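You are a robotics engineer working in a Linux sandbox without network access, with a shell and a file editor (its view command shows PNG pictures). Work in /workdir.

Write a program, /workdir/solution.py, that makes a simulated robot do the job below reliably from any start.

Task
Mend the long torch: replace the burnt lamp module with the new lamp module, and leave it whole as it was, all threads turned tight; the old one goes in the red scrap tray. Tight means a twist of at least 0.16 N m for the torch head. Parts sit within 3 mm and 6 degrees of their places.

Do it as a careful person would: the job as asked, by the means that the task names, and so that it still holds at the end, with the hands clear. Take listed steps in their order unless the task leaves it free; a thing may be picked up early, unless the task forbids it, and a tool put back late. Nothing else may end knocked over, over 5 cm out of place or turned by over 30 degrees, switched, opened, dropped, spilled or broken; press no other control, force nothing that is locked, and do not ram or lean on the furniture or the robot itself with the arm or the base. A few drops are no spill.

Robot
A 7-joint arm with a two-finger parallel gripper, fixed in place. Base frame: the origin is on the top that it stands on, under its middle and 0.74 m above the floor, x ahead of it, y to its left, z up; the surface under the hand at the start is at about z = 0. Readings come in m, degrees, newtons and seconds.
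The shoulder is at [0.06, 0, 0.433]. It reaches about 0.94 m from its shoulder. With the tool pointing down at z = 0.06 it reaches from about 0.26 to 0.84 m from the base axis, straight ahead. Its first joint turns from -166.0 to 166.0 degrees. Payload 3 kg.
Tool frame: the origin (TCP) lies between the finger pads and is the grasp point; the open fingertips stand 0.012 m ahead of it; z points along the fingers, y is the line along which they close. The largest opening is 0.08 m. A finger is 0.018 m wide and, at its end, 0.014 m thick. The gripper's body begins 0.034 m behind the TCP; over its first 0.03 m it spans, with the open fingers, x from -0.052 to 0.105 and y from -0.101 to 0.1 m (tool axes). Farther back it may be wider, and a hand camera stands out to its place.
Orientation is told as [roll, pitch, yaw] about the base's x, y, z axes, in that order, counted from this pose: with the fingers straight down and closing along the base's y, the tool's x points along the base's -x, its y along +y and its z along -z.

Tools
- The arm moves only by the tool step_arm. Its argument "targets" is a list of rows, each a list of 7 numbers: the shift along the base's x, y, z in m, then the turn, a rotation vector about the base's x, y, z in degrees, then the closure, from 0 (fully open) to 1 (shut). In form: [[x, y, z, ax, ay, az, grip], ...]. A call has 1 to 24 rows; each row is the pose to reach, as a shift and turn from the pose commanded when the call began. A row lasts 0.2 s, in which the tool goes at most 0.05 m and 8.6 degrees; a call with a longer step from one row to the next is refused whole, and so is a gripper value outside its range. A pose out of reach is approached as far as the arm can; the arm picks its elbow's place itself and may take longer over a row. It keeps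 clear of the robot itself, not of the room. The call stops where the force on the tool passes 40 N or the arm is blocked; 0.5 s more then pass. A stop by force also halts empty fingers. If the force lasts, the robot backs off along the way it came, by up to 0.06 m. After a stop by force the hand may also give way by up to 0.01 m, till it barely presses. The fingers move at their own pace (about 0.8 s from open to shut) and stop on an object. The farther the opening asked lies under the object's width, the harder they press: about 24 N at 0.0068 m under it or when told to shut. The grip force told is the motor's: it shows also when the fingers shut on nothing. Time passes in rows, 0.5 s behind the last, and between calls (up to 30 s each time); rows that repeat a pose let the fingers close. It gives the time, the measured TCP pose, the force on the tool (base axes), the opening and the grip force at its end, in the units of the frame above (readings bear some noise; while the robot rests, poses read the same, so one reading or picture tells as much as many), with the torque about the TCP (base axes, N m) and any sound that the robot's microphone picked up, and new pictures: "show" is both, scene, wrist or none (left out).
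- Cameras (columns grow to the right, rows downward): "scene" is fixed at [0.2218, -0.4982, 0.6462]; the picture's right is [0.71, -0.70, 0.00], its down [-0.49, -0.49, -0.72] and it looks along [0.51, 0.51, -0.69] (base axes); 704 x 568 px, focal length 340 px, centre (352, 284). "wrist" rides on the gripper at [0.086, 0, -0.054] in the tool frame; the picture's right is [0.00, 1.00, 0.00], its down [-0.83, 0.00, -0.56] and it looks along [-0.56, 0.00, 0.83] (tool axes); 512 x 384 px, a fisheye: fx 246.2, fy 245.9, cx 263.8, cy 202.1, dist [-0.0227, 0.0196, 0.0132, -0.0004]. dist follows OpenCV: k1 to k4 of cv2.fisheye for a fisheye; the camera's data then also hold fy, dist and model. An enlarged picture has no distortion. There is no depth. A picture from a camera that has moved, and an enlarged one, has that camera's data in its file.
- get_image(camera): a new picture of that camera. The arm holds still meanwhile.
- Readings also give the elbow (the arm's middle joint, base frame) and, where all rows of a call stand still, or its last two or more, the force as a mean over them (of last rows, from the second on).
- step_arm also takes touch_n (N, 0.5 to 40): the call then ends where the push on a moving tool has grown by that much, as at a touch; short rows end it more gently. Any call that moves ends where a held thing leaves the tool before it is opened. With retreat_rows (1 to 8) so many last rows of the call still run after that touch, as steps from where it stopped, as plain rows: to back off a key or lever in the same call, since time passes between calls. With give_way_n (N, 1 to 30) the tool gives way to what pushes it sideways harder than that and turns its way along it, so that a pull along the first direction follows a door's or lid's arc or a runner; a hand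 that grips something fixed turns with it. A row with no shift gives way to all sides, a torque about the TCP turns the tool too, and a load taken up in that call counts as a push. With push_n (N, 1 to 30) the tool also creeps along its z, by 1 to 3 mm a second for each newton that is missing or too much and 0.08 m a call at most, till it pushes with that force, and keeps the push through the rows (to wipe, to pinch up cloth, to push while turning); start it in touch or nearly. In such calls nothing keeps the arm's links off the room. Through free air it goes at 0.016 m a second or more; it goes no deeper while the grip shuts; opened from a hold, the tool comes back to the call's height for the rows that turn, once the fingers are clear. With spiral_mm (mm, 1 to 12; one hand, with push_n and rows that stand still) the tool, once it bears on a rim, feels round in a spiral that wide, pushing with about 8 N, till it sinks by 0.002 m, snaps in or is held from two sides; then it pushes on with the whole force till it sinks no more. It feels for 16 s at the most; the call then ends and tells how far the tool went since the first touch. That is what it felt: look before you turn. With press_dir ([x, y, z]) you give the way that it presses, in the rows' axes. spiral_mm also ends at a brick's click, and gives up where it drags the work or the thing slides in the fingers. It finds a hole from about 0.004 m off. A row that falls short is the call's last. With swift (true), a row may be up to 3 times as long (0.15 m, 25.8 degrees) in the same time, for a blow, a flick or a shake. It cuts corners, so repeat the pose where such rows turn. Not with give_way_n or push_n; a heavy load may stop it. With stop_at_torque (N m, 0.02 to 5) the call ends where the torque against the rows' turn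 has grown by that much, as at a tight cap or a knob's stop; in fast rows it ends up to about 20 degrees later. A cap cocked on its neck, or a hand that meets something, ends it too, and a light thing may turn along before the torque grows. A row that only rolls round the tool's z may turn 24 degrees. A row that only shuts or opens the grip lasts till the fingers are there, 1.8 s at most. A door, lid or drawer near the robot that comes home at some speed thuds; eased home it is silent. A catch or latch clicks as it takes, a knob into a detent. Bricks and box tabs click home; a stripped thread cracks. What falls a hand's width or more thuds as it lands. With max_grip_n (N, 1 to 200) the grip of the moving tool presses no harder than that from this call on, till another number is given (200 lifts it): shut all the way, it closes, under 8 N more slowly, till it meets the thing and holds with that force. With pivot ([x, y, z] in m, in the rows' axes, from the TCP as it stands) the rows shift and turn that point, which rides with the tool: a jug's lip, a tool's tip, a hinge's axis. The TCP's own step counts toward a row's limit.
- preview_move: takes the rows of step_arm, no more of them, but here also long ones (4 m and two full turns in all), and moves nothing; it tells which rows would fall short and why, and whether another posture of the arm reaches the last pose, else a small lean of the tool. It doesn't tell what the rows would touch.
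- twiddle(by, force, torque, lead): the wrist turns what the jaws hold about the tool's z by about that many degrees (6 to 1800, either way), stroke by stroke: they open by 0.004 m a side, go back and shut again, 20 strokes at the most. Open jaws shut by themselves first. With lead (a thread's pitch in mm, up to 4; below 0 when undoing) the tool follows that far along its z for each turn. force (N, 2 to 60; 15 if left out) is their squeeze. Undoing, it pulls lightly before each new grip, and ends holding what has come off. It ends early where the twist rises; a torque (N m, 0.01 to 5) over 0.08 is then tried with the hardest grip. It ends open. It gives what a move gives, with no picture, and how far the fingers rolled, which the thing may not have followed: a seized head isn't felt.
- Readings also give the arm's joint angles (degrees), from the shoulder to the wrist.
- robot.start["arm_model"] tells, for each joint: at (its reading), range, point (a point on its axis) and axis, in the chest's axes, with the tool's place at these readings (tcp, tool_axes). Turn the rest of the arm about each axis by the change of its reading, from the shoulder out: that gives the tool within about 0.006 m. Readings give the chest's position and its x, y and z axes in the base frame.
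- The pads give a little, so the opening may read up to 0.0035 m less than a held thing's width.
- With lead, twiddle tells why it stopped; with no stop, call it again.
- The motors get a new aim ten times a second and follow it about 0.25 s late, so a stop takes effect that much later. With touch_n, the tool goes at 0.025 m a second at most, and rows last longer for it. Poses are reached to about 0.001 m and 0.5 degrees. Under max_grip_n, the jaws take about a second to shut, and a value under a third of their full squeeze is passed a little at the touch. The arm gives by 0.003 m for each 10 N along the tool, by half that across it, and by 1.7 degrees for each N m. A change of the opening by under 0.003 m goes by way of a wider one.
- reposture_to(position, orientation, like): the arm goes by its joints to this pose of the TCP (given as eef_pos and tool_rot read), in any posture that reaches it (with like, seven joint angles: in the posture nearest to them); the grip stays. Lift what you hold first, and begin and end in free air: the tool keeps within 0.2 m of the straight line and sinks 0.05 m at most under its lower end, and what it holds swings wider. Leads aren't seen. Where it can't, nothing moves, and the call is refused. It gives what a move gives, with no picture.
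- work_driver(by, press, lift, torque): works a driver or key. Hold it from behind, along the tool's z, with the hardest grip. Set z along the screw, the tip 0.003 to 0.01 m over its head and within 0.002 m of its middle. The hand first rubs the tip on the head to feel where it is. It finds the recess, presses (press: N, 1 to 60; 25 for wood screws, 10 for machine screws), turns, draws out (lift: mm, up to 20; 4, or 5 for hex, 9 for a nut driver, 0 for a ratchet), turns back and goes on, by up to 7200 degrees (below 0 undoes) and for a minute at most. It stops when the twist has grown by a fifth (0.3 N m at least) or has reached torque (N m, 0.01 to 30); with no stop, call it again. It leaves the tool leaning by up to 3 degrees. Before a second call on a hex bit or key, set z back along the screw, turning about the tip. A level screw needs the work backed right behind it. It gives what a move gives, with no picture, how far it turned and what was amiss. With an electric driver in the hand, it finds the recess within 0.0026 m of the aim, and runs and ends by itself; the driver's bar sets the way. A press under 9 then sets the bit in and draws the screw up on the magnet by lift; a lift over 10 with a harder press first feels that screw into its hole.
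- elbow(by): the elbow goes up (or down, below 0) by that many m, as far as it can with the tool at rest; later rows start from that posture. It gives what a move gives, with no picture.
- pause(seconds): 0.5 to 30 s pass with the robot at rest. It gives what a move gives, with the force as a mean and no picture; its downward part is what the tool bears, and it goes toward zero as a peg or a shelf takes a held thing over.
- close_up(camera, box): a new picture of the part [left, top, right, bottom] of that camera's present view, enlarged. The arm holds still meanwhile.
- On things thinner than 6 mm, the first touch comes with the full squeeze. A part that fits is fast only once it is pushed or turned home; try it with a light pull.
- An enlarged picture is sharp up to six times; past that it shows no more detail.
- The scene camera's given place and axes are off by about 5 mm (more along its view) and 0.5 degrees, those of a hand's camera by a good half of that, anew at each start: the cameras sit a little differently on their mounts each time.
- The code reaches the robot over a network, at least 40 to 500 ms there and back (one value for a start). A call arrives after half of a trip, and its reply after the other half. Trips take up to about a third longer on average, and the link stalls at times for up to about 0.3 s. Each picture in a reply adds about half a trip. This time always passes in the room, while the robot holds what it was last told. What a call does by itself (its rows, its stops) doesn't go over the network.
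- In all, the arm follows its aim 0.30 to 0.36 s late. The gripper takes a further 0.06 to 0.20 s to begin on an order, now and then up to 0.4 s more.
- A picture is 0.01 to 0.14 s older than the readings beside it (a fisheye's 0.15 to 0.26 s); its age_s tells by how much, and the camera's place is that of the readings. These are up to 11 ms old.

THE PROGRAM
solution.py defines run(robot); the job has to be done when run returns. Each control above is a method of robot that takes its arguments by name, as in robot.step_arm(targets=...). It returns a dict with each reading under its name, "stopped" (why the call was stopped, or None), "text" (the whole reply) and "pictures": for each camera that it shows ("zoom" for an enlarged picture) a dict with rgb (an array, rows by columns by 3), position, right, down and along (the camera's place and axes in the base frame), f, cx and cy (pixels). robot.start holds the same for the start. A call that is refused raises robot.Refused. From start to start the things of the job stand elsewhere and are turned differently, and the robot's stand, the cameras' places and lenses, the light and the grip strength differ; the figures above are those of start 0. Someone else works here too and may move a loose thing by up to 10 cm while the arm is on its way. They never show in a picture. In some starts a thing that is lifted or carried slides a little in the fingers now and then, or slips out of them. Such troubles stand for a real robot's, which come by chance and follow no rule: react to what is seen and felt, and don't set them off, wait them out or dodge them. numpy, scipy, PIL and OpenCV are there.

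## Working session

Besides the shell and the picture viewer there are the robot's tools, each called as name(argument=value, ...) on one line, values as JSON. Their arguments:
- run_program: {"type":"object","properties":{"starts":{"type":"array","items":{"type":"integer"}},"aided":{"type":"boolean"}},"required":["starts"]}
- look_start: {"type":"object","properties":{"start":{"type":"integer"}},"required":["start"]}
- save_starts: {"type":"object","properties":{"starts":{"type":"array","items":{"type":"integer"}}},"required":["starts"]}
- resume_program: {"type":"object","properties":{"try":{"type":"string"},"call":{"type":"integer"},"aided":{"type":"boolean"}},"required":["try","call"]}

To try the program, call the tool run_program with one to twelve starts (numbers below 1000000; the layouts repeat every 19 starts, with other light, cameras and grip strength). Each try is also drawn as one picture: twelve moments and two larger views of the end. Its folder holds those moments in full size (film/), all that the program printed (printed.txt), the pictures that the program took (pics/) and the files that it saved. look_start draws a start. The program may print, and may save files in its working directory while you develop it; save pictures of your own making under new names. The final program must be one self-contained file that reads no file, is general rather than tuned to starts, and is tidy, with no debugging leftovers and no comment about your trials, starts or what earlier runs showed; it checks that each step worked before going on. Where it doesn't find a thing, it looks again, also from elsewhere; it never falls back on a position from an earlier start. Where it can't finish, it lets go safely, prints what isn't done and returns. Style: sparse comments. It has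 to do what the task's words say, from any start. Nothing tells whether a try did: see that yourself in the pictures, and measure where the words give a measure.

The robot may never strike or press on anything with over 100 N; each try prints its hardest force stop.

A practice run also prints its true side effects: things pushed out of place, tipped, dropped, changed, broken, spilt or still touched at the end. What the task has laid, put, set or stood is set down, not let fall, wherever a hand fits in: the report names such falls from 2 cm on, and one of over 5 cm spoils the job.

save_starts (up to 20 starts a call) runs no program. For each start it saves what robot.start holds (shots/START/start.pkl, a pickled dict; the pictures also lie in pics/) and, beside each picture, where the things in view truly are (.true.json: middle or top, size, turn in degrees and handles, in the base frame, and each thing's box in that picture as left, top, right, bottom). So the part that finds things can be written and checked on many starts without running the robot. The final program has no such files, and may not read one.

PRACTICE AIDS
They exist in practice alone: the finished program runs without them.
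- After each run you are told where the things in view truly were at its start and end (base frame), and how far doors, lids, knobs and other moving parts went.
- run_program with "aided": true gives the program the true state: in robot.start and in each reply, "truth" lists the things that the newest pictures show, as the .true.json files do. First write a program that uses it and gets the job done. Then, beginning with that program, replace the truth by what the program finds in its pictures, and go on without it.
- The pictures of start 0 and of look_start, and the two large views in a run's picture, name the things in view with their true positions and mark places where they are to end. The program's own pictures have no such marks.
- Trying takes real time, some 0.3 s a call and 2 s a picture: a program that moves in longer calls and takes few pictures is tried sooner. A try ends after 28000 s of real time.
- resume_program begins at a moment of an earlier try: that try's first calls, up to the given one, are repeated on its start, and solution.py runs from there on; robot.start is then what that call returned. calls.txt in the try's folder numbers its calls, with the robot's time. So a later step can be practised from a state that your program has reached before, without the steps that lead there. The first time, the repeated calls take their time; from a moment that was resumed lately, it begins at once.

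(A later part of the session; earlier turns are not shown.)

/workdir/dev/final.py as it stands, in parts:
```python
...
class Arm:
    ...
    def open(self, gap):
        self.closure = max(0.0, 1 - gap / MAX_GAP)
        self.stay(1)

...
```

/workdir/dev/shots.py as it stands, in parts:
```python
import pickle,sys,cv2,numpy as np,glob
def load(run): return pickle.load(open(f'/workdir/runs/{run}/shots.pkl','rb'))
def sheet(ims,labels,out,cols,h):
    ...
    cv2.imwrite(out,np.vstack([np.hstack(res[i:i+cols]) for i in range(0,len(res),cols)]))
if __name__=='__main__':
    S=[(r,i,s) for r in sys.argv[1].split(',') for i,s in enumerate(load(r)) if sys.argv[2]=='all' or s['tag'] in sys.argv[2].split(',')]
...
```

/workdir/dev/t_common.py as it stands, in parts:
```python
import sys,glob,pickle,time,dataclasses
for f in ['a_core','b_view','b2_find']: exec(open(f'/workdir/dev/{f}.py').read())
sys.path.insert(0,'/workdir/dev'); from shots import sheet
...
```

```bash
cd /workdir; for s in 39 62 60; do echo "=== $s"; cut -c1-260 runs/011_start$s/log.txt; done
```

```text
=== 39
4s   upright #1 bezel [378.6, 271.1, 164.0] tilt 0 dir 0 q 0.70 true [0.384, 0.27, 0.14] tilt 0 yaw 0.0
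9s   bezel #3 [380.7, 275.7, 167.7] tilt 0 dir 0 q 0.75
15s   bezel #5 [379.3, 265.3, 167.8] tilt 0 dir 0 q 0.76
20s   bezel #7 [389.6, 266.7, 167.3] tilt 0 dir 0 q 0.73
20s torch [384.0, 270.0] true [0.384, 0.27, 0.14] tilt 0 yaw 0.0
20s   leaflet [441.1, 410.7] 354 q 0.93
25s   bezel #8 [383.5, 269.4, 164.1] tilt 0 dir 0 q 0.77
31s   bezel #9 [383.9, 270.4, 164.3] tilt 0 dir 0 q 0.77
37s   bezel #10 [384.6, 269.5, 164.2] tilt 0 dir 0 q 0.78
37s torch [384.0, 269.9] true [0.384, 0.27, 0.14] tilt 0 yaw 0.0
37s   leaflet [452.1, 420.3] 354 q 0.48
37s   tray #10 [-93.0, 207.6] 78 q 0.43 [0.544, 0.282, 0.004]
37s   guesses #10 [('[-30.0, 371.9, 11.0] tilt 180 dir 0', 0.3), ('[759.0, 524.9, 12.9] tilt 90 dir 135', 0.24), ('[579.0, 233.9, 12.9] tilt 90 dir -75', 0.24)] true [0.669, 0.269, 0.012] tilt 0 yaw -159.0
37s SEARCH new lamp module [384.0, 269.9]
66s     free #13 3 [390.4, 266.4, 149.3] tilt 10 dir 129 q 0.20
66s     free #13 3 [391.4, 266.1, 146.1] tilt 162 dir -21 q 0.24
66s     free #13 3 [384.5, 271.3, 183.7] tilt 91 dir -168 q 0.18
66s     free #13 3 [388.0, 271.7, 185.7] tilt 91 dir 13 q 0.17
82s   tray #16 [-126.7, 344.9] 80 q 0.21 [0.544, 0.282, 0.004]
99s   tray #19 [-191.2, 217.4] -1 q 0.15 [0.544, 0.282, 0.004]
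115s   tray #22 [-93.0, 207.6] 0 q 0.00 [0.544, 0.282, 0.004]
129s   tray #25 [-169.5, 230.1] -1 q 0.28 [0.544, 0.282, 0.004]
143s   tray #28 [-93.0, 207.6] 0 q 0.00 [0.544, 0.282, 0.004]
162s   tray #31 [-168.0, 364.4] 75 q 0.10 [0.544, 0.282, 0.004]
166s cpu 31
=== 62
4s   upright #1 bezel [47.3, 428.5, 164.0] tilt 0 dir 0 q 0.70 true [0.045, 0.427, 0.14] tilt 0 yaw 45.0
10s   bezel #3 [45.0, 425.2, 168.7] tilt 0 dir 0 q 0.70
15s   bezel #5 [46.9, 427.9, 168.6] tilt 0 dir 0 q 0.81
21s   bezel #7 [44.1, 428.7, 167.6] tilt 0 dir 0 q 0.77
21s torch [45.1, 427.3] true [0.045, 0.427, 0.14] tilt 0 yaw 45.0
21s   leaflet [-5.0, 592.9] 41 q 0.94
25s   bezel #8 [45.2, 426.7, 163.2] tilt 0 dir 0 q 0.71
31s   bezel #9 [44.9, 427.2, 163.3] tilt 0 dir 0 q 0.74
37s   bezel #10 [45.4, 427.3, 163.0] tilt 0 dir 0 q 0.74
37s torch [45.1, 427.2] true [0.045, 0.427, 0.14] tilt 0 yaw 45.0
37s   leaflet [-8.0, 590.3] 41 q 0.81
37s   tray #10 [196.6, 515.7] 112 q 0.44 [0.194, 0.513, 0.004]
37s   guesses #10 [('[105.1, 331.2, 11.0] tilt 180 dir 0', 0.49), ('[-383.9, 61.2, 12.9] tilt 90 dir 120', 0.37), ('[-338.9, 88.2, 12.9] tilt 90 dir 120', 0.32)] true [0.106, 0.335, 0.012] tilt 0 yaw 78.0
37s SEARCH new lamp module [45.1, 427.2]
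66s     free #13 3 [40.7, 428.8, 141.0] tilt 16 dir -23 q 0.25
66s     free #13 3 [43.9, 427.3, 150.6] tilt 162 dir 138 q 0.36
66s     free #13 3 [46.5, 430.5, 183.8] tilt 90 dir 28 q 0.13
66s     free #13 3 [41.1, 427.1, 182.5] tilt 86 dir -150 q 0.13
82s   tray #16 [196.6, 515.7] 112 q 0.44 [0.194, 0.513, 0.004]
82s   guesses #16 [('[108.1, 331.2, 11.0] tilt 180 dir 0', 0.5), ('[-380.9, 61.2, 12.9] tilt 90 dir 120', 0.36), ('[-332.9, 85.2, 12.9] tilt 90 dir -60', 0.32)] true [0.106, 0.335, 0.012] tilt 0 yaw 78.0
110s     free #19 3 [104.8, 330.8, 5.0] tilt 10 dir 139 q 0.30
110s     free #19 3 [101.7, 334.2, 4.1] tilt 166 dir 142 q 0.37
110s     free #19 3 [117.0, 319.5, 12.5] tilt 87 dir -45 q 0.12
110s     free #19 3 [117.2, 319.5, 14.7] tilt 93 dir 138 q 0.09
110s REFUSED reposture_to it found no way there; nothing moved
117s cpu 46
=== 60
4s   upright #1 bezel [384.1, 316.3, 164.0] tilt 0 dir 0 q 0.76 true [0.384, 0.32, 0.14] tilt 0 yaw 0.0
10s   bezel #3 [381.9, 317.7, 162.1] tilt 0 dir 0 q 0.75
17s   bezel #5 [386.6, 318.7, 161.7] tilt 0 dir 0 q 0.77
23s   bezel #7 [384.4, 322.7, 161.0] tilt 0 dir 0 q 0.76
23s torch [384.0, 319.9] true [0.384, 0.32, 0.14] tilt 0 yaw 0.0
23s   leaflet [498.3, 419.6] -2 q 0.86
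29s   bezel #8 [384.2, 320.4, 164.2] tilt 0 dir 0 q 0.74
35s   bezel #9 [384.6, 319.3, 164.4] tilt 0 dir 0 q 0.73
42s   bezel #10 [383.7, 319.5, 164.0] tilt 0 dir 0 q 0.79
42s torch [384.1, 319.8] true [0.384, 0.32, 0.14] tilt 0 yaw 0.0
42s   leaflet [495.3, 425.6] -2 q 0.64
42s   tray #10 [390.8, 216.3] 34 q 0.39 [0.398, 0.214, 0.004]
58s   tray #13 [390.8, 215.6] 34 q 0.40 [0.398, 0.214, 0.004]
58s   guesses #13 [('[648.1, 364.8, 11.0] tilt 180 dir 0', 0.4), ('[348.1, 199.8, 12.9] tilt 90 dir -150', 0.23), ('[123.1, 688.8, 11.0] tilt 180 dir 0', 0.21)] true [0.651, 0.362, 0.012] tilt 0 yaw -55.0
58s SEARCH new lamp module [384.1, 319.8]
87s     free #16 3 [382.5, 324.6, 146.2] tilt 13 dir -113 q 0.24
87s     free #16 3 [388.2, 319.5, 142.7] tilt 163 dir -165 q 0.27
87s     free #16 3 [382.0, 316.1, 183.3] tilt 89 dir -151 q 0.15
87s     free #16 3 [387.7, 319.3, 181.5] tilt 94 dir 41 q 0.15
107s   tray #19 [390.8, 216.3] 33 q 0.40 [0.398, 0.214, 0.004]
122s   tray #22 [395.3, 211.1] 34 q 0.44 [0.398, 0.214, 0.004]
122s   guesses #22 [('[648.1, 367.8, 11.0] tilt 180 dir 0', 0.36), ('[351.1, 196.8, 12.9] tilt 90 dir -150', 0.22), ('[384.1, 169.8, 12.9] tilt 90 dir -90', 0.22)] true [0.651, 0.362, 0.012] tilt 0 yaw -55.0
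152s     free #25 3 [648.5, 357.7, 32.5] tilt 2 dir -52 q 0.25
152s     free #25 3 [647.9, 357.7, 24.4] tilt 175 dir -140 q 0.27
152s     free #25 3 [655.7, 367.4, 14.0] tilt 86 dir -117 q 0.11
152s     free #25 3 [654.8, 366.8, 12.8] tilt 103 dir 62 q 0.09
174s     free #28 3 [355.5, 206.8, 13.7] tilt 14 dir -96 q 0.11
174s     free #28 3 [359.6, 215.0, 6.9] tilt 170 dir -16 q 0.13
174s     free #28 3 [357.1, 201.0, 11.4] tilt 93 dir -147 q 0.16
174s     free #28 3 [354.9, 202.4, 7.6] tilt 84 dir 31 q 0.16
195s     free #31 3 [383.2, 177.9, 19.5] tilt 7 dir -5 q 0.12
195s     free #31 3 [380.7, 177.2, 2.9] tilt 168 dir -41 q 0.19
195s     free #31 3 [394.5, 158.7, 12.5] tilt 96 dir -56 q 0.21
195s     free #31 3 [395.0, 158.7, 11.4] tilt 83 dir 124 q 0.18
216s   tray #34 [402.8, 211.8] 35 q 0.32 [0.398, 0.214, 0.004]
232s   tray #37 [395.3, 211.8] 34 q 0.43 [0.398, 0.214, 0.004]
232s   guesses #37 [('[649.4, 364.3, 11.0] tilt 180 dir 0', 0.37), ('[343.4, 244.3, 12.9] tilt 90 dir -135', 0.31), ('[355.4, 220.3, 12.9] tilt 90 dir 120', 0.31)] true [0.651, 0.362, 0.012] tilt 0 yaw -55.0
263s     free #40 3 [652.9, 366.8, 22.1] tilt 5 dir -78 q 0.23
263s     free #40 3 [649.3, 369.5, 16.9] tilt 167 dir 81 q 0.27
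263s     free #40 3 [654.9, 367.2, 14.7] tilt 86 dir -115 q 0.12
263s     free #40 3 [654.2, 366.3, 15.5] tilt 108 dir 71 q 0.09
284s     free #43 3 [346.8, 252.2, 14.2] tilt 13 dir -103 q 0.09
284s     free #43 3 [336.1, 231.4, 15.1] tilt 165 dir -155 q 0.11
284s     free #43 3 [357.2, 232.7, 11.9] tilt 87 dir 124 q 0.19
284s     free #43 3 [358.3, 230.1, 7.6] tilt 93 dir -55 q 0.17
306s     free #46 3 [356.3, 208.4, 10.6] tilt 16 dir 3 q 0.12
306s     free #46 3 [357.5, 216.5, 2.2] tilt 170 dir -34 q 0.15
306s     free #46 3 [349.4, 228.0, 14.4] tilt 82 dir 124 q 0.18
306s     free #46 3 [349.2, 228.2, 13.4] tilt 98 dir -56 q 0.15
326s   tray #49 [396.8, 225.3] 32 q 0.27 [0.398, 0.214, 0.004]
342s   tray #52 [403.6, 217.1] 34 q 0.43 [0.398, 0.214, 0.004]
342s   guesses #52 [('[-83.4, 294.2, 11.0] tilt 180 dir 0', 0.42), ('[-164.4, 435.2, 12.9] tilt 90 dir -90', 0.38), ('[441.6, 225.2, 12.9] tilt 90 dir -30', 0.3)] true [0.651, 0.362, 0.012] tilt 0 yaw -55.0
369s     free #56 2 [-70.2, 287.2, 18.3] tilt 7 dir 37 q 0.24
369s     free #56 2 [-77.8, 285.3, 14.7] tilt 177 dir -0 q 0.24
369s     free #56 2 [-73.5, 285.5, 14.7] tilt 84 dir 92 q 0.20
369s     free #56 2 [-73.3, 286.2, 15.2] tilt 95 dir -88 q 0.19
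386s     free #60 2 [-166.2, 425.1, 11.0] tilt 8 dir 7 q 0.10
386s     free #60 2 [-165.0, 425.2, 16.6] tilt 172 dir -161 q 0.12
386s     free #60 2 [-165.2, 422.9, 15.6] tilt 89 dir 90 q 0.23
386s     free #60 2 [-165.4, 423.7, 15.5] tilt 91 dir -90 q 0.24
405s     free #63 3 [436.8, 217.6, 15.6] tilt 5 dir 12 q 0.11
405s     free #63 3 [436.4, 218.0, 15.8] tilt 175 dir -117 q 0.13
405s     free #63 3 [451.6, 226.0, 10.5] tilt 101 dir 36 q 0.16
405s     free #63 3 [449.3, 224.8, 11.4] tilt 80 dir -145 q 0.14
425s   tray #66 [402.1, 215.6] 35 q 0.43 [0.398, 0.214, 0.004]
425s   guesses #66 [('[647.6, 360.5, 11.0] tilt 180 dir 0', 0.32), ('[410.6, 255.5, 12.9] tilt 90 dir 120', 0.25), ('[416.6, 165.5, 12.9] tilt 90 dir 120', 0.23)] true [0.651, 0.362, 0.012] tilt 0 yaw -55.0
456s     free #69 3 [648.3, 357.2, 24.5] tilt 6 dir 27 q 0.25
456s     free #69 3 [647.8, 357.0, 17.6] tilt 174 dir -162 q 0.30
456s     free #69 3 [632.9, 345.8, 17.6] tilt 88 dir -101 q 0.11
456s     free #69 3 [634.3, 345.0, 16.3] tilt 93 dir 78 q 0.11
476s     free #72 3 [413.9, 258.7, 18.7] tilt 13 dir -14 q 0.16
476s     free #72 3 [410.7, 255.7, 8.1] tilt 166 dir 174 q 0.17
476s     free #72 3 [406.8, 251.3, 17.5] tilt 88 dir 122 q 0.16
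476s     free #72 3 [405.8, 252.1, 16.1] tilt 92 dir -55 q 0.14
498s     free #75 3 [429.3, 163.3, 17.5] tilt 13 dir -18 q 0.11
498s     free #75 3 [430.1, 162.9, 21.7] tilt 167 dir 162 q 0.16
498s     free #75 3 [399.6, 159.2, 21.3] tilt 95 dir -56 q 0.18
498s     free #75 3 [398.4, 156.9, 26.8] tilt 85 dir 124 q 0.17
525s   tray #78 [390.1, 214.8] 34 q 0.40 [0.398, 0.214, 0.004]
543s   tray #81 [403.6, 217.1] 34 q 0.43 [0.398, 0.214, 0.004]
543s   guesses #81 [('[646.8, 365.4, 11.0] tilt 180 dir 0', 0.33), ('[-79.2, 287.4, 11.0] tilt 180 dir 0', 0.29), ('[-64.2, 413.4, 11.0] tilt 180 dir 0', 0.24)] true [0.651, 0.362, 0.012] tilt 0 yaw -55.0
572s     free #84 3 [645.3, 365.6, 15.0] tilt 3 dir 19 q 0.22
572s     free #84 3 [649.2, 368.7, 19.6] tilt 171 dir 95 q 0.26
572s     free #84 3 [655.7, 366.5, 15.4] tilt 86 dir -115 q 0.11
572s     free #84 3 [655.4, 365.8, 17.2] tilt 95 dir 57 q 0.08
593s     free #88 2 [-70.9, 287.1, 18.2] tilt 11 dir 30 q 0.23
593s     free #88 2 [-71.1, 287.1, 22.3] tilt 177 dir -5 q 0.27
593s     free #88 2 [-73.4, 285.1, 14.7] tilt 85 dir 91 q 0.22
593s     free #88 2 [-73.2, 286.2, 15.1] tilt 96 dir -88 q 0.20
611s     free #92 2 [-66.2, 416.9, 10.1] tilt 4 dir 96 q 0.14
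611s     free #92 2 [-58.4, 409.7, 21.8] tilt 141 dir -174 q 0.28
611s     free #92 2 [-72.9, 403.0, 11.5] tilt 93 dir 89 q 0.18
611s     free #92 2 [-73.8, 404.0, 9.8] tilt 89 dir -89 q 0.15
618s cpu 176
```

```bash
cd /workdir; for s in 51 61; do echo "=== $s"; cut -c1-230 runs/011_start$s/log.txt; done; ls runs/011_start61
```

```text
=== 51
4s   upright #1 bezel [335.3, 322.6, 164.0] tilt 0 dir 0 q 0.58 true [0.334, 0.32, 0.14] tilt 0 yaw 0.0
10s   bezel #3 [333.8, 321.0, 169.7] tilt 0 dir 0 q 0.72
15s   bezel #5 [333.2, 319.2, 170.0] tilt 0 dir 0 q 0.80
21s   bezel #7 [334.7, 318.8, 169.3] tilt 0 dir 0 q 0.76
21s torch [334.1, 319.8] true [0.334, 0.32, 0.14] tilt 0 yaw 0.0
21s   leaflet [432.3, 448.3] 2 q 0.84
25s   bezel #8 [334.5, 319.4, 163.6] tilt 0 dir 0 q 0.74
31s   bezel #9 [333.6, 319.2, 163.9] tilt 0 dir 0 q 0.75
37s   bezel #10 [334.1, 320.2, 163.4] tilt 0 dir 0 q 0.78
37s torch [334.1, 319.7] true [0.334, 0.32, 0.14] tilt 0 yaw 0.0
37s   leaflet [436.4, 445.5] 2 q 0.60
37s   tray #10 [416.6, 175.0] 105 q 0.47 [0.411, 0.18, 0.004]
37s   guesses #10 [('[-79.9, 424.7, 12.9] tilt 90 dir 150', 0.3), ('[-94.9, 406.7, 11.0] tilt 180 dir 0', 0.27), ('[370.1, 406.7, 11.0] tilt 180 dir 0', 0.27)] true [0.369, 0.403, 0.012] tilt 0 yaw -80.0
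37s SEARCH new lamp module [334.1, 319.7]
66s     free #13 3 [334.2, 320.7, 147.5] tilt 17 dir -72 q 0.29
66s     free #13 3 [336.3, 320.3, 145.8] tilt 168 dir -29 q 0.32
66s     free #13 3 [331.1, 322.5, 180.0] tilt 84 dir -165 q 0.16
66s     free #13 3 [331.9, 322.9, 179.4] tilt 106 dir 12 q 0.16
83s   tray #16 [417.3, 175.0] 105 q 0.46 [0.411, 0.18, 0.004]
83s   guesses #16 [('[-94.9, 406.7, 11.0] tilt 180 dir 0', 0.27), ('[403.1, 139.7, 12.9] tilt 90 dir -105', 0.23), ('[28.1, 718.7, 12.9] tilt 90 dir 105', 0.23)] true [0.369, 0.403, 0.012] tilt 0 yaw -80.0
114s     free #20 2 [-113.4, 420.9, 9.1] tilt 9 dir 17 q 0.12
114s     free #20 2 [-116.8, 418.3, 5.0] tilt 167 dir -155 q 0.16
114s     free #20 2 [-110.6, 407.1, 8.8] tilt 89 dir -90 q 0.21
114s     free #20 2 [-111.0, 406.9, 8.0] tilt 92 dir 90 q 0.21
131s     free #23 3 [404.3, 134.8, -7.1] tilt 15 dir 16 q 0.15
131s     free #23 3 [407.3, 144.5, 16.1] tilt 172 dir 162 q 0.12
131s     free #23 3 [389.8, 133.8, 17.9] tilt 91 dir -165 q 0.20
131s     free #23 3 [388.6, 134.2, 15.2] tilt 89 dir 15 q 0.18
148s     free #26 3 [14.9, 708.2, 7.4] tilt 4 dir -6 q 0.04
148s     free #26 3 [15.2, 718.1, -14.5] tilt 141 dir 146 q 0.14
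148s     free #26 3 [34.8, 708.0, 10.5] tilt 106 dir -82 q 0.07
148s     free #26 3 [34.6, 705.0, 8.3] tilt 69 dir 90 q 0.10
170s   tray #29 [404.6, 179.5] 105 q 0.36 [0.411, 0.18, 0.004]
184s   tray #32 [411.3, 181.0] 103 q 0.48 [0.411, 0.18, 0.004]
184s   guesses #32 [('[365.3, 399.5, 11.0] tilt 180 dir 0', 0.35), ('[398.3, 192.5, 12.9] tilt 90 dir 15', 0.28), ('[434.3, 207.5, 12.9] tilt 90 dir 15', 0.22)] true [0.369, 0.403, 0.012] tilt 0 yaw -80.0
213s     free #35 3 [370.7, 400.5, -2.4] tilt 7 dir 55 q 0.32
213s     free #35 3 [370.5, 400.4, -4.5] tilt 169 dir -2 q 0.44
213s     free #35 3 [366.9, 399.8, 14.2] tilt 90 dir -128 q 0.10
213s     free #35 3 [370.6, 400.9, -3.2] tilt 24 dir 90 q 0.30
213s FOUND new lamp module [370.5, 400.4, -4.5] tilt 169 dir -2 true [0.369, 0.403, 0.012] tilt 0 yaw -80.0
292s   load 0.7
295s   held #36 torch head moved [-1.7, 0.0, 1.5] [332.8, 319.1, 202.1] tilt 1 dir -179 q 0.56 true [0.335, 0.319, 0.204] tilt 0 yaw 80.0
305s   held #38 torch head moved [-0.2, 0.0, -0.1] [198.2, 320.3, 97.0] tilt 0 dir 99 q 0.61 true [0.196, 0.319, 0.099] tilt 1 yaw -74.0
311s    stop: stopped in row 7: the force on the tool changed by as much as was asked; the commanded pos [1.2, 0.0, 0.3]
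311s   touched [0.1, 0.8, 10.5]
314s   upright #39 torch head [197.7, 319.2, 27.5] tilt 0 dir 0 q 0.56 true [0.198, 0.319, 0.028] tilt 0 yaw -74.0
314s set down True [199.1, 319.7] lean -1
314s grasp reflector turn 30 lean 0.0 slanted False gap 0.061
322s   upright #40 reflector [334.6, 319.6, 146.0] tilt 0 dir 0 q 0.45 true [0.334, 0.32, 0.146] tilt 0 yaw 3.0
330s close reflector True 0.0364
334s   held #41 reflector moved [-2.4, -0.0, 1.8] [335.7, 322.1, 183.7] tilt 1 dir 60 q 0.54 true [0.335, 0.32, 0.185] tilt 0 yaw 4.0
338s   held #43 reflector moved [0.6, -0.0, -0.3] [493.9, 319.4, 84.3] tilt 1 dir 76 q 0.51 true [0.493, 0.318, 0.085] tilt 1 yaw -9.0
344s    stop: stopped in row 7: the force on the tool changed by as much as was asked; the commanded pos [0.6, 0.0, 0.3]
344s   touched [-0.1, 0.3, 10.9]
348s   upright #44 reflector [493.4, 318.4, 14.0] tilt 0 dir 0 q 0.50 true [0.493, 0.319, 0.014] tilt 0 yaw -9.0
348s set down True [494.1, 319.7] lean -1
348s grasp burnt lamp module turn 30 lean 0.0 slanted False gap 0.042
354s   upright #45 burnt lamp module [334.4, 319.5, 127.0] tilt 0 dir 0 q 0.53 true [0.334, 0.32, 0.128] tilt 0 yaw 3.0
365s close burnt lamp module True 0.0252
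371s   tray #46 [411.3, 178.0] 105 q 0.59 [0.411, 0.18, 0.004]
371s   held #47 burnt lamp module moved [-1.9, -0.0, 1.2] [412.0, 182.1, 104.2] tilt 0 dir 79 q 0.45 true [0.411, 0.181, 0.107] tilt 0 yaw -24.0
378s    stop: stopped in row 7: the force on the tool changed by as much as was asked; the commanded pos [0.5, 0.0, 1.0]
378s   touched [0.1, 0.2, 10.7]
382s   upright #48 burnt lamp module [410.4, 179.2, 15.0] tilt 0 dir 0 q 0.52 true [0.411, 0.18, 0.016] tilt 0 yaw -24.0
382s set down True [411.3, 181.0] lean 0
382s grasp new lamp module turn 50 lean 0 slanted False gap 0.042
402s     free #49 1 [367.6, 406.7, 0.9] tilt 178 dir -103 q 0.32
402s SEARCH new lamp module [370.5, 400.4, -4.5]
419s   tray #52 [407.6, 172.0] 105 q 0.36 [0.411, 0.18, 0.004]
433s   tray #55 [413.6, 182.5] 105 q 0.46 [0.411, 0.18, 0.004]
433s   guesses #55 [('[370.5, 400.4, 11.0] tilt 180 dir 0', 0.39), ('[76.5, 712.4, 12.9] tilt 90 dir 30', 0.25), ('[397.5, 139.4, 12.9] tilt 90 dir -105', 0.25)] true [0.369, 0.403, 0.012] tilt 0 yaw -80.0
458s     free #58 3 [370.5, 400.5, -5.8] tilt 10 dir -178 q 0.38
458s     free #58 3 [370.6, 400.5, -6.8] tilt 168 dir 3 q 0.45
458s     free #58 3 [364.5, 401.2, 5.2] tilt 91 dir -129 q 0.11
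458s     free #58 3 [364.7, 400.9, 1.5] tilt 88 dir 50 q 0.08
458s FOUND new lamp module [370.6, 400.5, -6.8] tilt 168 dir 3 true [0.369, 0.403, 0.012] tilt 0 yaw -80.0
458s grasp new lamp module turn 50 lean 0 slanted False gap 0.042
483s     free #59 1 [369.5, 405.4, -0.2] tilt 150 dir 95 q 0.39
483s SEARCH new lamp module [370.6, 400.5, -6.8]
500s   tray #62 [407.6, 172.0] 105 q 0.37 [0.411, 0.18, 0.004]
514s   tray #65 [413.6, 181.0] 105 q 0.48 [0.411, 0.18, 0.004]
514s   guesses #65 [('[370.6, 400.5, 11.0] tilt 180 dir 0', 0.39), ('[79.6, 706.5, 12.9] tilt 90 dir 30', 0.25), ('[436.6, 220.5, 12.9] tilt 90 dir 15', 0.25)] true [0.369, 0.403, 0.012] tilt 0 yaw -80.0
543s     free #68 3 [370.5, 400.3, -2.4] tilt 9 dir 61 q 0.31
543s     free #68 3 [371.5, 400.2, -10.8] tilt 168 dir 5 q 0.45
543s     free #68 3 [359.6, 389.2, 7.7] tilt 95 dir -108 q 0.11
543s     free #68 3 [359.9, 388.3, 10.6] tilt 85 dir 72 q 0.09
543s FOUND new lamp module [371.5, 400.2, -10.8] tilt 168 dir 5 true [0.369, 0.403, 0.012] tilt 0 yaw -80.0
543s grasp new lamp module turn 55 lean 0 slanted False gap 0.042
565s     free #69 1 [369.1, 404.6, -4.2] tilt 175 dir 84 q 0.30
565s SEARCH new lamp module [371.5, 400.2, -10.8]
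582s   tray #72 [406.8, 171.2] 106 q 0.37 [0.411, 0.18, 0.004]
596s   tray #75 [412.1, 181.7] 104 q 0.47 [0.411, 0.18, 0.004]
596s   guesses #75 [('[371.5, 400.2, 11.0] tilt 180 dir 0', 0.41), ('[398.5, 139.2, 12.9] tilt 90 dir -105', 0.24), ('[77.5, 709.2, 12.9] tilt 90 dir 30', 0.24)] true [0.369, 0.403, 0.012] tilt 0 yaw -80.0
624s     free #78 3 [371.2, 400.3, -10.6] tilt 11 dir -172 q 0.38
624s     free #78 3 [370.5, 400.2, -7.6] tilt 168 dir 5 q 0.44
624s     free #78 3 [374.2, 407.4, 11.1] tilt 92 dir 75 q 0.10
624s     free #78 3 [371.7, 405.9, -5.6] tilt 88 dir -102 q 0.10
624s FOUND new lamp module [370.5, 400.2, -7.6] tilt 168 dir 5 true [0.369, 0.403, 0.012] tilt 0 yaw -80.0
624s grasp new lamp module turn 50 lean 0 slanted False gap 0.042
644s     free #79 1 [369.3, 405.6, 0.7] tilt 146 dir 93 q 0.46
651s cpu 209
=== 61
4s   upright #1 bezel [357.4, -44.7, 164.0] tilt 0 dir 0 q 0.57 true [0.356, -0.045, 0.14] tilt 0 yaw -45.0
10s   bezel #3 [356.6, -44.2, 168.6] tilt 0 dir 0 q 0.73
16s   bezel #5 [355.4, -44.9, 168.1] tilt 0 dir 0 q 0.77
22s   bezel #7 [356.2, -46.1, 168.2] tilt 0 dir 0 q 0.76
22s torch [356.2, -45.2] true [0.356, -0.045, 0.14] tilt 0 yaw -45.0
22s   leaflet [383.2, 67.2] 320 q 0.74
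27s   bezel #8 [357.1, -45.2, 164.1] tilt 0 dir 0 q 0.74
35s   bezel #9 [355.9, -45.7, 164.3] tilt 0 dir 0 q 0.76
43s   bezel #10 [356.2, -44.8, 164.0] tilt 0 dir 0 q 0.77
43s torch [356.3, -45.2] true [0.356, -0.045, 0.14] tilt 0 yaw -45.0
43s   leaflet [384.9, 66.3] 320 q 0.69
43s   tray #10 [359.3, -213.9] 62 q 0.47 [0.359, -0.21, 0.004]
43s   guesses #10 [('[545.3, -135.2, 11.0] tilt 180 dir 0', 0.39), ('[98.3, 359.8, 12.9] tilt 90 dir 15', 0.25), ('[365.3, -258.2, 12.9] tilt 90 dir -75', 0.23)] true [0.546, -0.133, 0.012] tilt 0 yaw -171.0
43s SEARCH new lamp module [356.3, -45.2]
73s     free #13 3 [357.0, -45.4, 148.7] tilt 2 dir 164 q 0.26
73s     free #13 3 [358.0, -46.4, 148.6] tilt 162 dir -63 q 0.34
73s     free #13 3 [360.5, -49.5, 184.3] tilt 84 dir -62 q 0.17
73s     free #13 3 [359.8, -46.9, 183.6] tilt 93 dir 128 q 0.16
90s   tray #16 [359.3, -215.4] 62 q 0.46 [0.359, -0.21, 0.004]
90s   guesses #16 [('[545.3, -135.2, 11.0] tilt 180 dir 0', 0.38), ('[110.3, 359.8, 12.9] tilt 90 dir -150', 0.23), ('[134.3, 326.8, 12.9] tilt 90 dir 105', 0.22)] true [0.546, -0.133, 0.012] tilt 0 yaw -171.0
120s     free #19 3 [549.5, -133.6, -2.9] tilt 17 dir -172 q 0.41
120s     free #19 3 [548.3, -134.0, 0.5] tilt 162 dir 11 q 0.43
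120s     free #19 3 [544.9, -134.8, 14.0] tilt 91 dir -111 q 0.10
120s     free #19 3 [542.5, -135.0, 9.6] tilt 84 dir 65 q 0.10
120s FOUND new lamp module [548.3, -134.0, 0.5] tilt 162 dir 11 true [0.546, -0.133, 0.012] tilt 0 yaw -171.0
197s   load 0.9
200s   held #20 torch head moved [-1.9, -0.0, 1.5] [354.8, -44.0, 202.4] tilt 1 dir 121 q 0.69 true [0.356, -0.046, 0.204] tilt 0 yaw 35.0
209s   held #22 torch head moved [0.0, -0.0, -0.2] [226.7, -270.1, 97.9] tilt 0 dir 152 q 0.71 true [0.225, -0.269, 0.1] tilt 1 yaw -121.0
216s    stop: stopped in row 7: the force on the tool changed by as much as was asked; the commanded pos [1.1, -1.5, 1.4]
216s   touched [0.1, 0.1, 10.5]
219s   upright #23 torch head [224.6, -269.2, 27.5] tilt 0 dir 0 q 0.61 true [0.225, -0.269, 0.028] tilt 0 yaw -121.0
219s set down True [226.3, -270.3] lean -1
219s grasp reflector turn 30 lean 0.0 slanted False gap 0.061
229s   upright #24 reflector [356.5, -46.7, 146.0] tilt 0 dir 0 q 0.40 true [0.357, -0.046, 0.146] tilt 0 yaw -43.0
229s SEARCH reflector [356.2, -45.2, 146.0]
246s     free #27 3 [356.7, -45.9, 142.7] tilt 3 dir 90 q 0.48
246s     free #27 3 [356.8, -46.2, 142.2] tilt 176 dir -60 q 0.49
246s     free #27 3 [364.3, -52.0, 161.6] tilt 86 dir 66 q 0.18
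246s     free #27 3 [364.1, -50.5, 160.2] tilt 96 dir -115 q 0.19
246s FOUND reflector [356.8, -46.2, 142.2] tilt 176 dir -60 true [0.357, -0.046, 0.146] tilt 0 yaw -43.0
246s grasp reflector turn 75 lean -25 slanted True gap 0.061
256s     free #28 1 [361.1, -36.7, 142.0] tilt 179 dir -96 q 0.54
256s grasp reflector turn 75 lean -25 slanted True gap 0.061
262s     free #29 1 [359.3, -38.7, 143.1] tilt 179 dir -119 q 0.45
270s close reflector True 0.0366
274s   held #30 reflector moved [3.8, 0.0, -4.8] [352.9, -54.6, 183.2] tilt 178 dir -112 q 0.64 true [0.352, -0.056, 0.183] tilt 0 yaw -44.0
281s   held #32 reflector moved [-0.2, 0.0, -0.0] [486.3, -269.6, 92.0] tilt 109 dir 178 q 0.61 true [0.486, -0.27, 0.094] tilt 70 yaw -100.0
287s    stop: stopped in row 7: the force on the tool changed by as much as was asked; the commanded pos [-0.7, -1.1, 1.1]
287s   touched [0.5, 0.1, 10.0]
291s   upright #33 reflector [502.4, -268.0, 14.0] tilt 0 dir 0 q 0.14 true [0.499, -0.267, 0.019] tilt 90 yaw -95.0
291s SEARCH reflector [486.8, -270.2, 20.2]
306s   tray #36 [356.3, -210.9] 64 q 0.60 [0.359, -0.21, 0.004]
306s   guesses #36 [('[498.8, -273.2, 14.0] tilt 0 dir 0', 0.33), ('[273.8, -573.2, 18.7] tilt 90 dir 45', 0.26), ('[354.8, -111.2, 18.7] tilt 90 dir 30', 0.2)] true [0.499, -0.267, 0.019] tilt 90 yaw -95.0
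330s     free #39 3 [502.3, -269.9, 3.8] tilt 13 dir 177 q 0.23
330s     free #39 3 [501.6, -269.7, 12.7] tilt 177 dir -30 q 0.23
330s     free #39 3 [496.2, -269.1, 19.1] tilt 90 dir -5 q 0.28
330s     free #39 3 [496.9, -269.0, 19.4] tilt 90 dir 176 q 0.28
348s     free #43 1 [269.1, -567.0, 19.0] tilt 2 dir 116 q 0.04
348s     free #43 1 [263.8, -587.4, 16.6] tilt 172 dir -22 q 0.06
348s     free #43 1 [270.8, -583.1, 22.0] tilt 93 dir -46 q 0.13
348s     free #43 1 [270.8, -581.4, 23.9] tilt 87 dir 133 q 0.09
363s     free #46 3 [362.5, -100.0, 13.1] tilt 11 dir 146 q 0.09
363s     free #46 3 [362.1, -98.9, 15.6] tilt 170 dir -46 q 0.11
363s     free #46 3 [340.7, -98.6, 11.5] tilt 89 dir -135 q 0.17
363s     free #46 3 [340.6, -99.7, 10.6] tilt 92 dir 46 q 0.17
380s   tray #49 [357.8, -204.9] 63 q 0.49 [0.359, -0.21, 0.004]
380s   guesses #49 [('[500.0, -264.3, 14.0] tilt 180 dir 0', 0.32), ('[491.0, -36.3, 18.7] tilt 90 dir -135', 0.24), ('[452.0, 5.7, 18.7] tilt 90 dir 30', 0.23)] true [0.499, -0.267, 0.019] tilt 90 yaw -95.0
406s     free #52 3 [501.7, -270.5, 5.9] tilt 12 dir 179 q 0.21
406s     free #52 3 [501.0, -269.5, 12.7] tilt 173 dir -15 q 0.21
406s     free #52 3 [497.8, -264.1, 18.6] tilt 92 dir 177 q 0.28
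406s     free #52 3 [497.2, -264.2, 18.4] tilt 88 dir -3 q 0.27
423s     free #55 3 [475.7, -33.3, 13.3] tilt 5 dir -57 q 0.08
423s     free #55 3 [475.7, -33.3, 13.8] tilt 176 dir 124 q 0.09
423s     free #55 3 [484.6, -32.9, 8.8] tilt 84 dir 47 q 0.21
423s     free #55 3 [485.9, -33.1, 7.9] tilt 95 dir -133 q 0.17
439s     free #58 3 [458.9, 20.2, 10.7] tilt 7 dir 98 q 0.08
439s     free #58 3 [457.9, 17.2, 11.9] tilt 175 dir 162 q 0.09
439s     free #58 3 [443.3, 0.1, 17.5] tilt 89 dir 50 q 0.20
439s     free #58 3 [445.1, -0.3, 21.0] tilt 91 dir -130 q 0.16
456s   tray #61 [366.1, -202.7] 63 q 0.37 [0.359, -0.21, 0.004]
471s   tray #64 [355.6, -210.2] 64 q 0.58 [0.359, -0.21, 0.004]
471s   guesses #64 [('[491.5, -252.4, 18.7] tilt 90 dir -90', 0.46), ('[26.5, 515.6, 18.7] tilt 90 dir -135', 0.37), ('[95.5, 350.6, 18.7] tilt 90 dir 30', 0.25)] true [0.499, -0.267, 0.019] tilt 90 yaw -95.0
493s     free #67 3 [500.9, -271.5, 3.6] tilt 5 dir 126 q 0.20
493s     free #67 3 [500.8, -266.6, 18.9] tilt 175 dir -85 q 0.16
493s     free #67 3 [497.6, -264.5, 17.0] tilt 87 dir -3 q 0.26
493s     free #67 3 [498.1, -264.5, 17.1] tilt 92 dir 177 q 0.25
515s     free #71 1 [38.0, 517.6, 20.2] tilt 19 dir -59 q 0.16
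515s     free #71 1 [38.4, 517.2, 21.0] tilt 166 dir 122 q 0.19
515s     free #71 1 [16.0, 534.5, 12.0] tilt 91 dir -133 q 0.48
515s     free #71 1 [15.2, 534.4, 11.4] tilt 89 dir 47 q 0.37
515s FOUND reflector [16.0, 534.5, 12.0] tilt 91 dir -133 true [0.499, -0.267, 0.019] tilt 90 yaw -95.0
515s set down True [486.3, -270.3] lean 45
515s grasp reflector turn -47 lean -25 slanted False gap 0.061
526s     free #72 1 [12.5, 542.0, 13.7] tilt 89 dir -132 q 0.10
526s SEARCH reflector [16.0, 534.5, 12.0]
552s   tray #75 [356.3, -216.9] 64 q 0.30 [0.359, -0.21, 0.004]
570s   tray #78 [355.6, -209.4] 64 q 0.62 [0.359, -0.21, 0.004]
570s   guesses #78 [('[-125.0, 312.5, 18.7] tilt 90 dir 45', 0.38), ('[-401.0, 591.5, 18.7] tilt 90 dir 45', 0.36), ('[76.0, 744.5, 18.7] tilt 90 dir -150', 0.29)] true [0.499, -0.267, 0.019] tilt 90 yaw -95.0
600s     free #82 1 [-132.8, 313.7, 19.9] tilt 9 dir -6 q 0.16
600s     free #82 1 [-135.0, 315.0, 18.4] tilt 169 dir 152 q 0.18
600s     free #82 1 [-127.4, 313.5, 17.8] tilt 94 dir 47 q 0.43
600s     free #82 1 [-128.3, 315.1, 16.5] tilt 86 dir -133 q 0.36
600s   WRONG COLOUR reflector
642s     free #91 1 [71.4, 742.9, 11.9] tilt 16 dir -29 q 0.03
642s     free #91 1 [76.7, 741.5, 11.2] tilt 173 dir 123 q 0.01
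642s     free #91 1 [73.7, 730.9, 16.8] tilt 88 dir -135 q 0.12
642s     free #91 1 [73.7, 729.9, 17.1] tilt 91 dir 44 q 0.10
660s   tray #94 [358.6, -204.9] 63 q 0.46 [0.359, -0.21, 0.004]
660s   guesses #94 [('[500.0, -264.3, 14.0] tilt 180 dir 0', 0.32), ('[494.0, -39.3, 18.7] tilt 90 dir -135', 0.24), ('[455.0, -0.3, 18.7] tilt 90 dir 30', 0.21)] true [0.499, -0.267, 0.019] tilt 90 yaw -95.0
684s     free #97 3 [503.3, -270.7, 0.8] tilt 12 dir -175 q 0.22
684s     free #97 3 [500.8, -269.4, 13.8] tilt 173 dir -9 q 0.22
684s     free #97 3 [497.6, -268.5, 19.4] tilt 91 dir 175 q 0.26
684s     free #97 3 [496.5, -268.5, 21.0] tilt 88 dir -4 q 0.26
701s     free #100 3 [476.9, -35.5, 13.2] tilt 10 dir 117 q 0.08
701s     free #100 3 [476.7, -35.2, 13.5] tilt 170 dir -63 q 0.10
701s     free #100 3 [486.0, -28.8, 21.5] tilt 92 dir 57 q 0.14
701s     free #100 3 [487.8, -29.4, 24.0] tilt 93 dir -123 q 0.14
716s     free #103 3 [458.8, -18.0, 22.1] tilt 3 dir 131 q 0.07
716s     free #103 3 [453.7, -13.4, 21.3] tilt 176 dir -167 q 0.07
716s     free #103 3 [459.8, -10.8, 7.8] tilt 90 dir 56 q 0.14
716s     free #103 3 [460.2, -11.0, 8.5] tilt 88 dir -125 q 0.13
733s   tray #106 [355.6, -222.9] 65 q 0.36 [0.359, -0.21, 0.004]
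748s   tray #109 [357.1, -210.9] 63 q 0.60 [0.359, -0.21, 0.004]
748s   guesses #109 [('[488.5, -249.4, 18.7] tilt 90 dir -75', 0.36), ('[68.5, 377.6, 18.7] tilt 90 dir 45', 0.24), ('[-45.5, 308.6, 18.7] tilt 90 dir 45', 0.23)] true [0.499, -0.267, 0.019] tilt 90 yaw -95.0
771s     free #112 3 [500.5, -261.8, 20.2] tilt 12 dir 92 q 0.15
771s     free #112 3 [501.2, -260.9, 19.6] tilt 172 dir -81 q 0.16
771s     free #112 3 [497.3, -257.5, 23.2] tilt 92 dir -180 q 0.20
771s     free #112 3 [496.7, -257.5, 22.9] tilt 88 dir 0 q 0.20
797s     free #116 2 [78.5, 376.0, 14.8] tilt 3 dir -45 q 0.10
797s     free #116 2 [77.1, 377.7, 13.0] tilt 179 dir 40 q 0.13
797s     free #116 2 [65.5, 383.7, 16.2] tilt 90 dir 45 q 0.21
797s     free #116 2 [64.2, 387.0, 14.1] tilt 86 dir -135 q 0.22
818s     free #120 1 [-41.0, 295.7, 19.2] tilt 5 dir 62 q 0.13
818s     free #120 1 [-45.7, 299.4, 13.9] tilt 174 dir -104 q 0.16
818s     free #120 1 [-53.1, 310.6, 17.5] tilt 90 dir 45 q 0.40
818s     free #120 1 [-53.3, 311.8, 16.4] tilt 90 dir -135 q 0.33
836s   tray #123 [357.1, -210.2] 62 q 0.54 [0.359, -0.21, 0.004]
836s   guesses #123 [('[728.2, 132.1, 18.7] tilt 90 dir 150', 0.4), ('[497.2, -269.9, 14.0] tilt 0 dir 0', 0.31), ('[239.2, -557.9, 18.7] tilt 90 dir -135', 0.21)] true [0.499, -0.267, 0.019] tilt 90 yaw -95.0
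861s     free #126 1 [718.0, 131.7, 14.4] tilt 1 dir 141 q 0.17
861s     free #126 1 [725.6, 142.1, 13.6] tilt 174 dir 72 q 0.21
861s     free #126 1 [718.9, 139.6, 20.3] tilt 89 dir 143 q 0.29
861s     free #126 1 [717.8, 139.1, 22.6] tilt 91 dir -37 q 0.29
875s     free #129 3 [500.7, -271.1, 5.5] tilt 3 dir 162 q 0.21
875s     free #129 3 [500.3, -269.3, 11.2] tilt 177 dir -23 q 0.22
875s     free #129 3 [497.2, -268.6, 19.5] tilt 90 dir 176 q 0.27
875s     free #129 3 [496.2, -268.7, 20.1] tilt 89 dir -5 q 0.27
891s     free #133 1 [228.3, -551.5, 17.3] tilt 6 dir -155 q 0.08
891s     free #133 1 [228.5, -549.7, 20.0] tilt 180 dir 162 q 0.11
891s     free #133 1 [227.7, -544.6, 20.6] tilt 90 dir -134 q 0.23
891s     free #133 1 [227.8, -541.4, 23.8] tilt 94 dir 46 q 0.22
913s   tray #136 [359.3, -213.9] 62 q 0.45 [0.359, -0.21, 0.004]
913s   guesses #136 [('[491.6, -264.0, 18.7] tilt 90 dir -15', 0.33), ('[89.6, 387.0, 18.7] tilt 90 dir -120', 0.24), ('[110.6, 363.0, 18.7] tilt 90 dir -120', 0.24)] true [0.499, -0.267, 0.019] tilt 90 yaw -95.0
938s     free #139 3 [501.9, -270.4, 5.4] tilt 13 dir -176 q 0.22
938s     free #139 3 [501.9, -269.4, 12.6] tilt 177 dir -24 q 0.22
938s     free #139 3 [496.0, -268.8, 20.5] tilt 89 dir -5 q 0.31
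938s     free #139 3 [496.7, -268.8, 20.6] tilt 90 dir 176 q 0.29
964s     free #143 2 [91.6, 380.8, 12.2] tilt 3 dir -158 q 0.08
964s     free #143 2 [92.2, 379.8, 16.7] tilt 176 dir 129 q 0.12
964s     free #143 2 [72.8, 377.5, 10.2] tilt 90 dir 45 q 0.25
964s     free #143 2 [73.5, 377.8, 10.2] tilt 90 dir -135 q 0.24
985s     free #147 2 [96.8, 361.4, 8.7] tilt 7 dir 77 q 0.11
985s     free #147 2 [112.2, 356.1, 11.7] tilt 178 dir 147 q 0.15
985s     free #147 2 [98.4, 353.2, 15.7] tilt 86 dir -133 q 0.24
985s     free #147 2 [98.0, 352.8, 16.1] tilt 94 dir 47 q 0.23
991s cpu 197
calls.txt
film
film.png
log.txt
pics
printed.txt
shots.pkl
solution.py
```

```bash
cd /workdir; cat dev/shots.py dev/t_common.py; cat > dev/sh2.py <<'EOF'
import sys, pickle, cv2, numpy as np
sys.path.insert(0,'/workdir/dev')
def load(run):
    S=pickle.load(open(f'/workdir/runs/{run}/shots.pkl','rb'))
    for s in S:
        if s['picture']['rgb'].ndim<3: s['picture']['rgb']=cv2.imdecode(s['picture']['rgb'],1)
    return S
def sheet(ims,labels,out,cols=4,h=380):
    tiles=[]
    for im,l in zip(ims,labels):
        im=np.ascontiguousarray(np.clip(im,0,255).astype(np.uint8)); k=h/im.shape[0]
        im=cv2.resize(im,None,fx=k,fy=k,interpolation=cv2.INTER_AREA if k<1 else cv2.INTER_CUBIC)
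        cv2.putText(im,l,(4,16),0,0.5,(255,255,0),1); tiles.append(im)
    w=max(t.shape[1] for t in tiles); rows=-(-len(tiles)//cols)
    o=np.zeros((rows*h,cols*w,3),np.uint8)
    for i,t in enumerate(tiles): o[i//cols*h:i//cols*h+t.shape[0],i%cols*w:i%cols*w+t.shape[1]]=t[:h]
    cv2.imwrite(out,o[...,::-1])
if __name__=='__main__':
    ims=[];ls=[]
    for a in sys.argv[3:]:
        run,idx=a.split(':'); S=load(run)
        for i in idx.split(','): ims.append(S[int(i)]['picture']['rgb']); ls.append(f"{run[-7:]} #{i} {S[int(i)]['tag']} {ims[-1].shape[1]}")
    sheet(ims,ls,'/workdir/v/s.png',int(sys.argv[1]),int(sys.argv[2]))
EOF
python3 dev/sh2.py 3 384 011_start39:2,4,6 011_start60:2,4,6 011_start51:2,4,6
```

```text
import pickle,sys,cv2,numpy as np,glob
def load(run): return pickle.load(open(f'/workdir/runs/{run}/shots.pkl','rb'))
def sheet(ims,labels,out,cols,h):
    res=[]
    for a,l in zip(ims,labels):
        a=np.ascontiguousarray(a[:,:,::-1])
        w=int(h*4/3) if any(abs(i.shape[1]/i.shape[0]-1)>0.2 for i in ims) else h
        s=min(h/a.shape[0],w/a.shape[1])
        a=cv2.resize(a,None,fx=s,fy=s,interpolation=cv2.INTER_AREA if s<1 else cv2.INTER_CUBIC)
        a=np.pad(a[:h,:w],((0,max(0,h-a.shape[0])),(0,max(0,w-a.shape[1])),(0,0)))
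        cv2.putText(a,l,(4,14),0,0.45,(0,0,0),3);cv2.putText(a,l,(4,14),0,0.45,(0,255,255),1);res.append(a)
    while len(res)%cols: res.append(res[0]*0)
    cv2.imwrite(out,np.vstack([np.hstack(res[i:i+cols]) for i in range(0,len(res),cols)]))
if __name__=='__main__':
    S=[(r,i,s) for r in sys.argv[1].split(',') for i,s in enumerate(load(r)) if sys.argv[2]=='all' or s['tag'] in sys.argv[2].split(',')]
    sheet([s['picture']['rgb'] for r,i,s in S],[f"{r[9:]}:{i} {s['tag']} {s.get('part') or ''}" for r,i,s in S],'/workdir/v/m.png',int(sys.argv[3]),int(sys.argv[4]))
import sys,glob,pickle,time,dataclasses
for f in ['a_core','b_view','b2_find']: exec(open(f'/workdir/dev/{f}.py').read())
sys.path.insert(0,'/workdir/dev'); from shots import sheet
RUNS=sorted(glob.glob('/workdir/runs/0[01][089]_*/shots.pkl'))
def load(p): return pickle.load(open(p,'rb'))
def name(p): return p.split('/')[-2].split('start')[1]
def draw(view,part,pose,gain=1.0):
    im=np.clip(255*(view.rgb/255)**0.6*gain,0,255).astype(np.uint8).copy()
    p,t,w=contour(part,pose.centre[None],pose.axis[None],view.origin,40)
    for u,ww in zip(view.project(p)[0],w[0]):
        if ww>0: cv2.circle(im,(int(u[0]*16),int(u[1]*16)),20,(0,255,255),-1,cv2.LINE_AA,4)
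    return im

def nominal(S):
    s=[s for s in S[:2] if 'dist' in s['picture']][0]; v=View(s['picture']); P,R=s['tool']
    return np.r_[(v.origin-P)@R,Rotation.from_matrix(R.T@v.axes).as_rotvec()]
```

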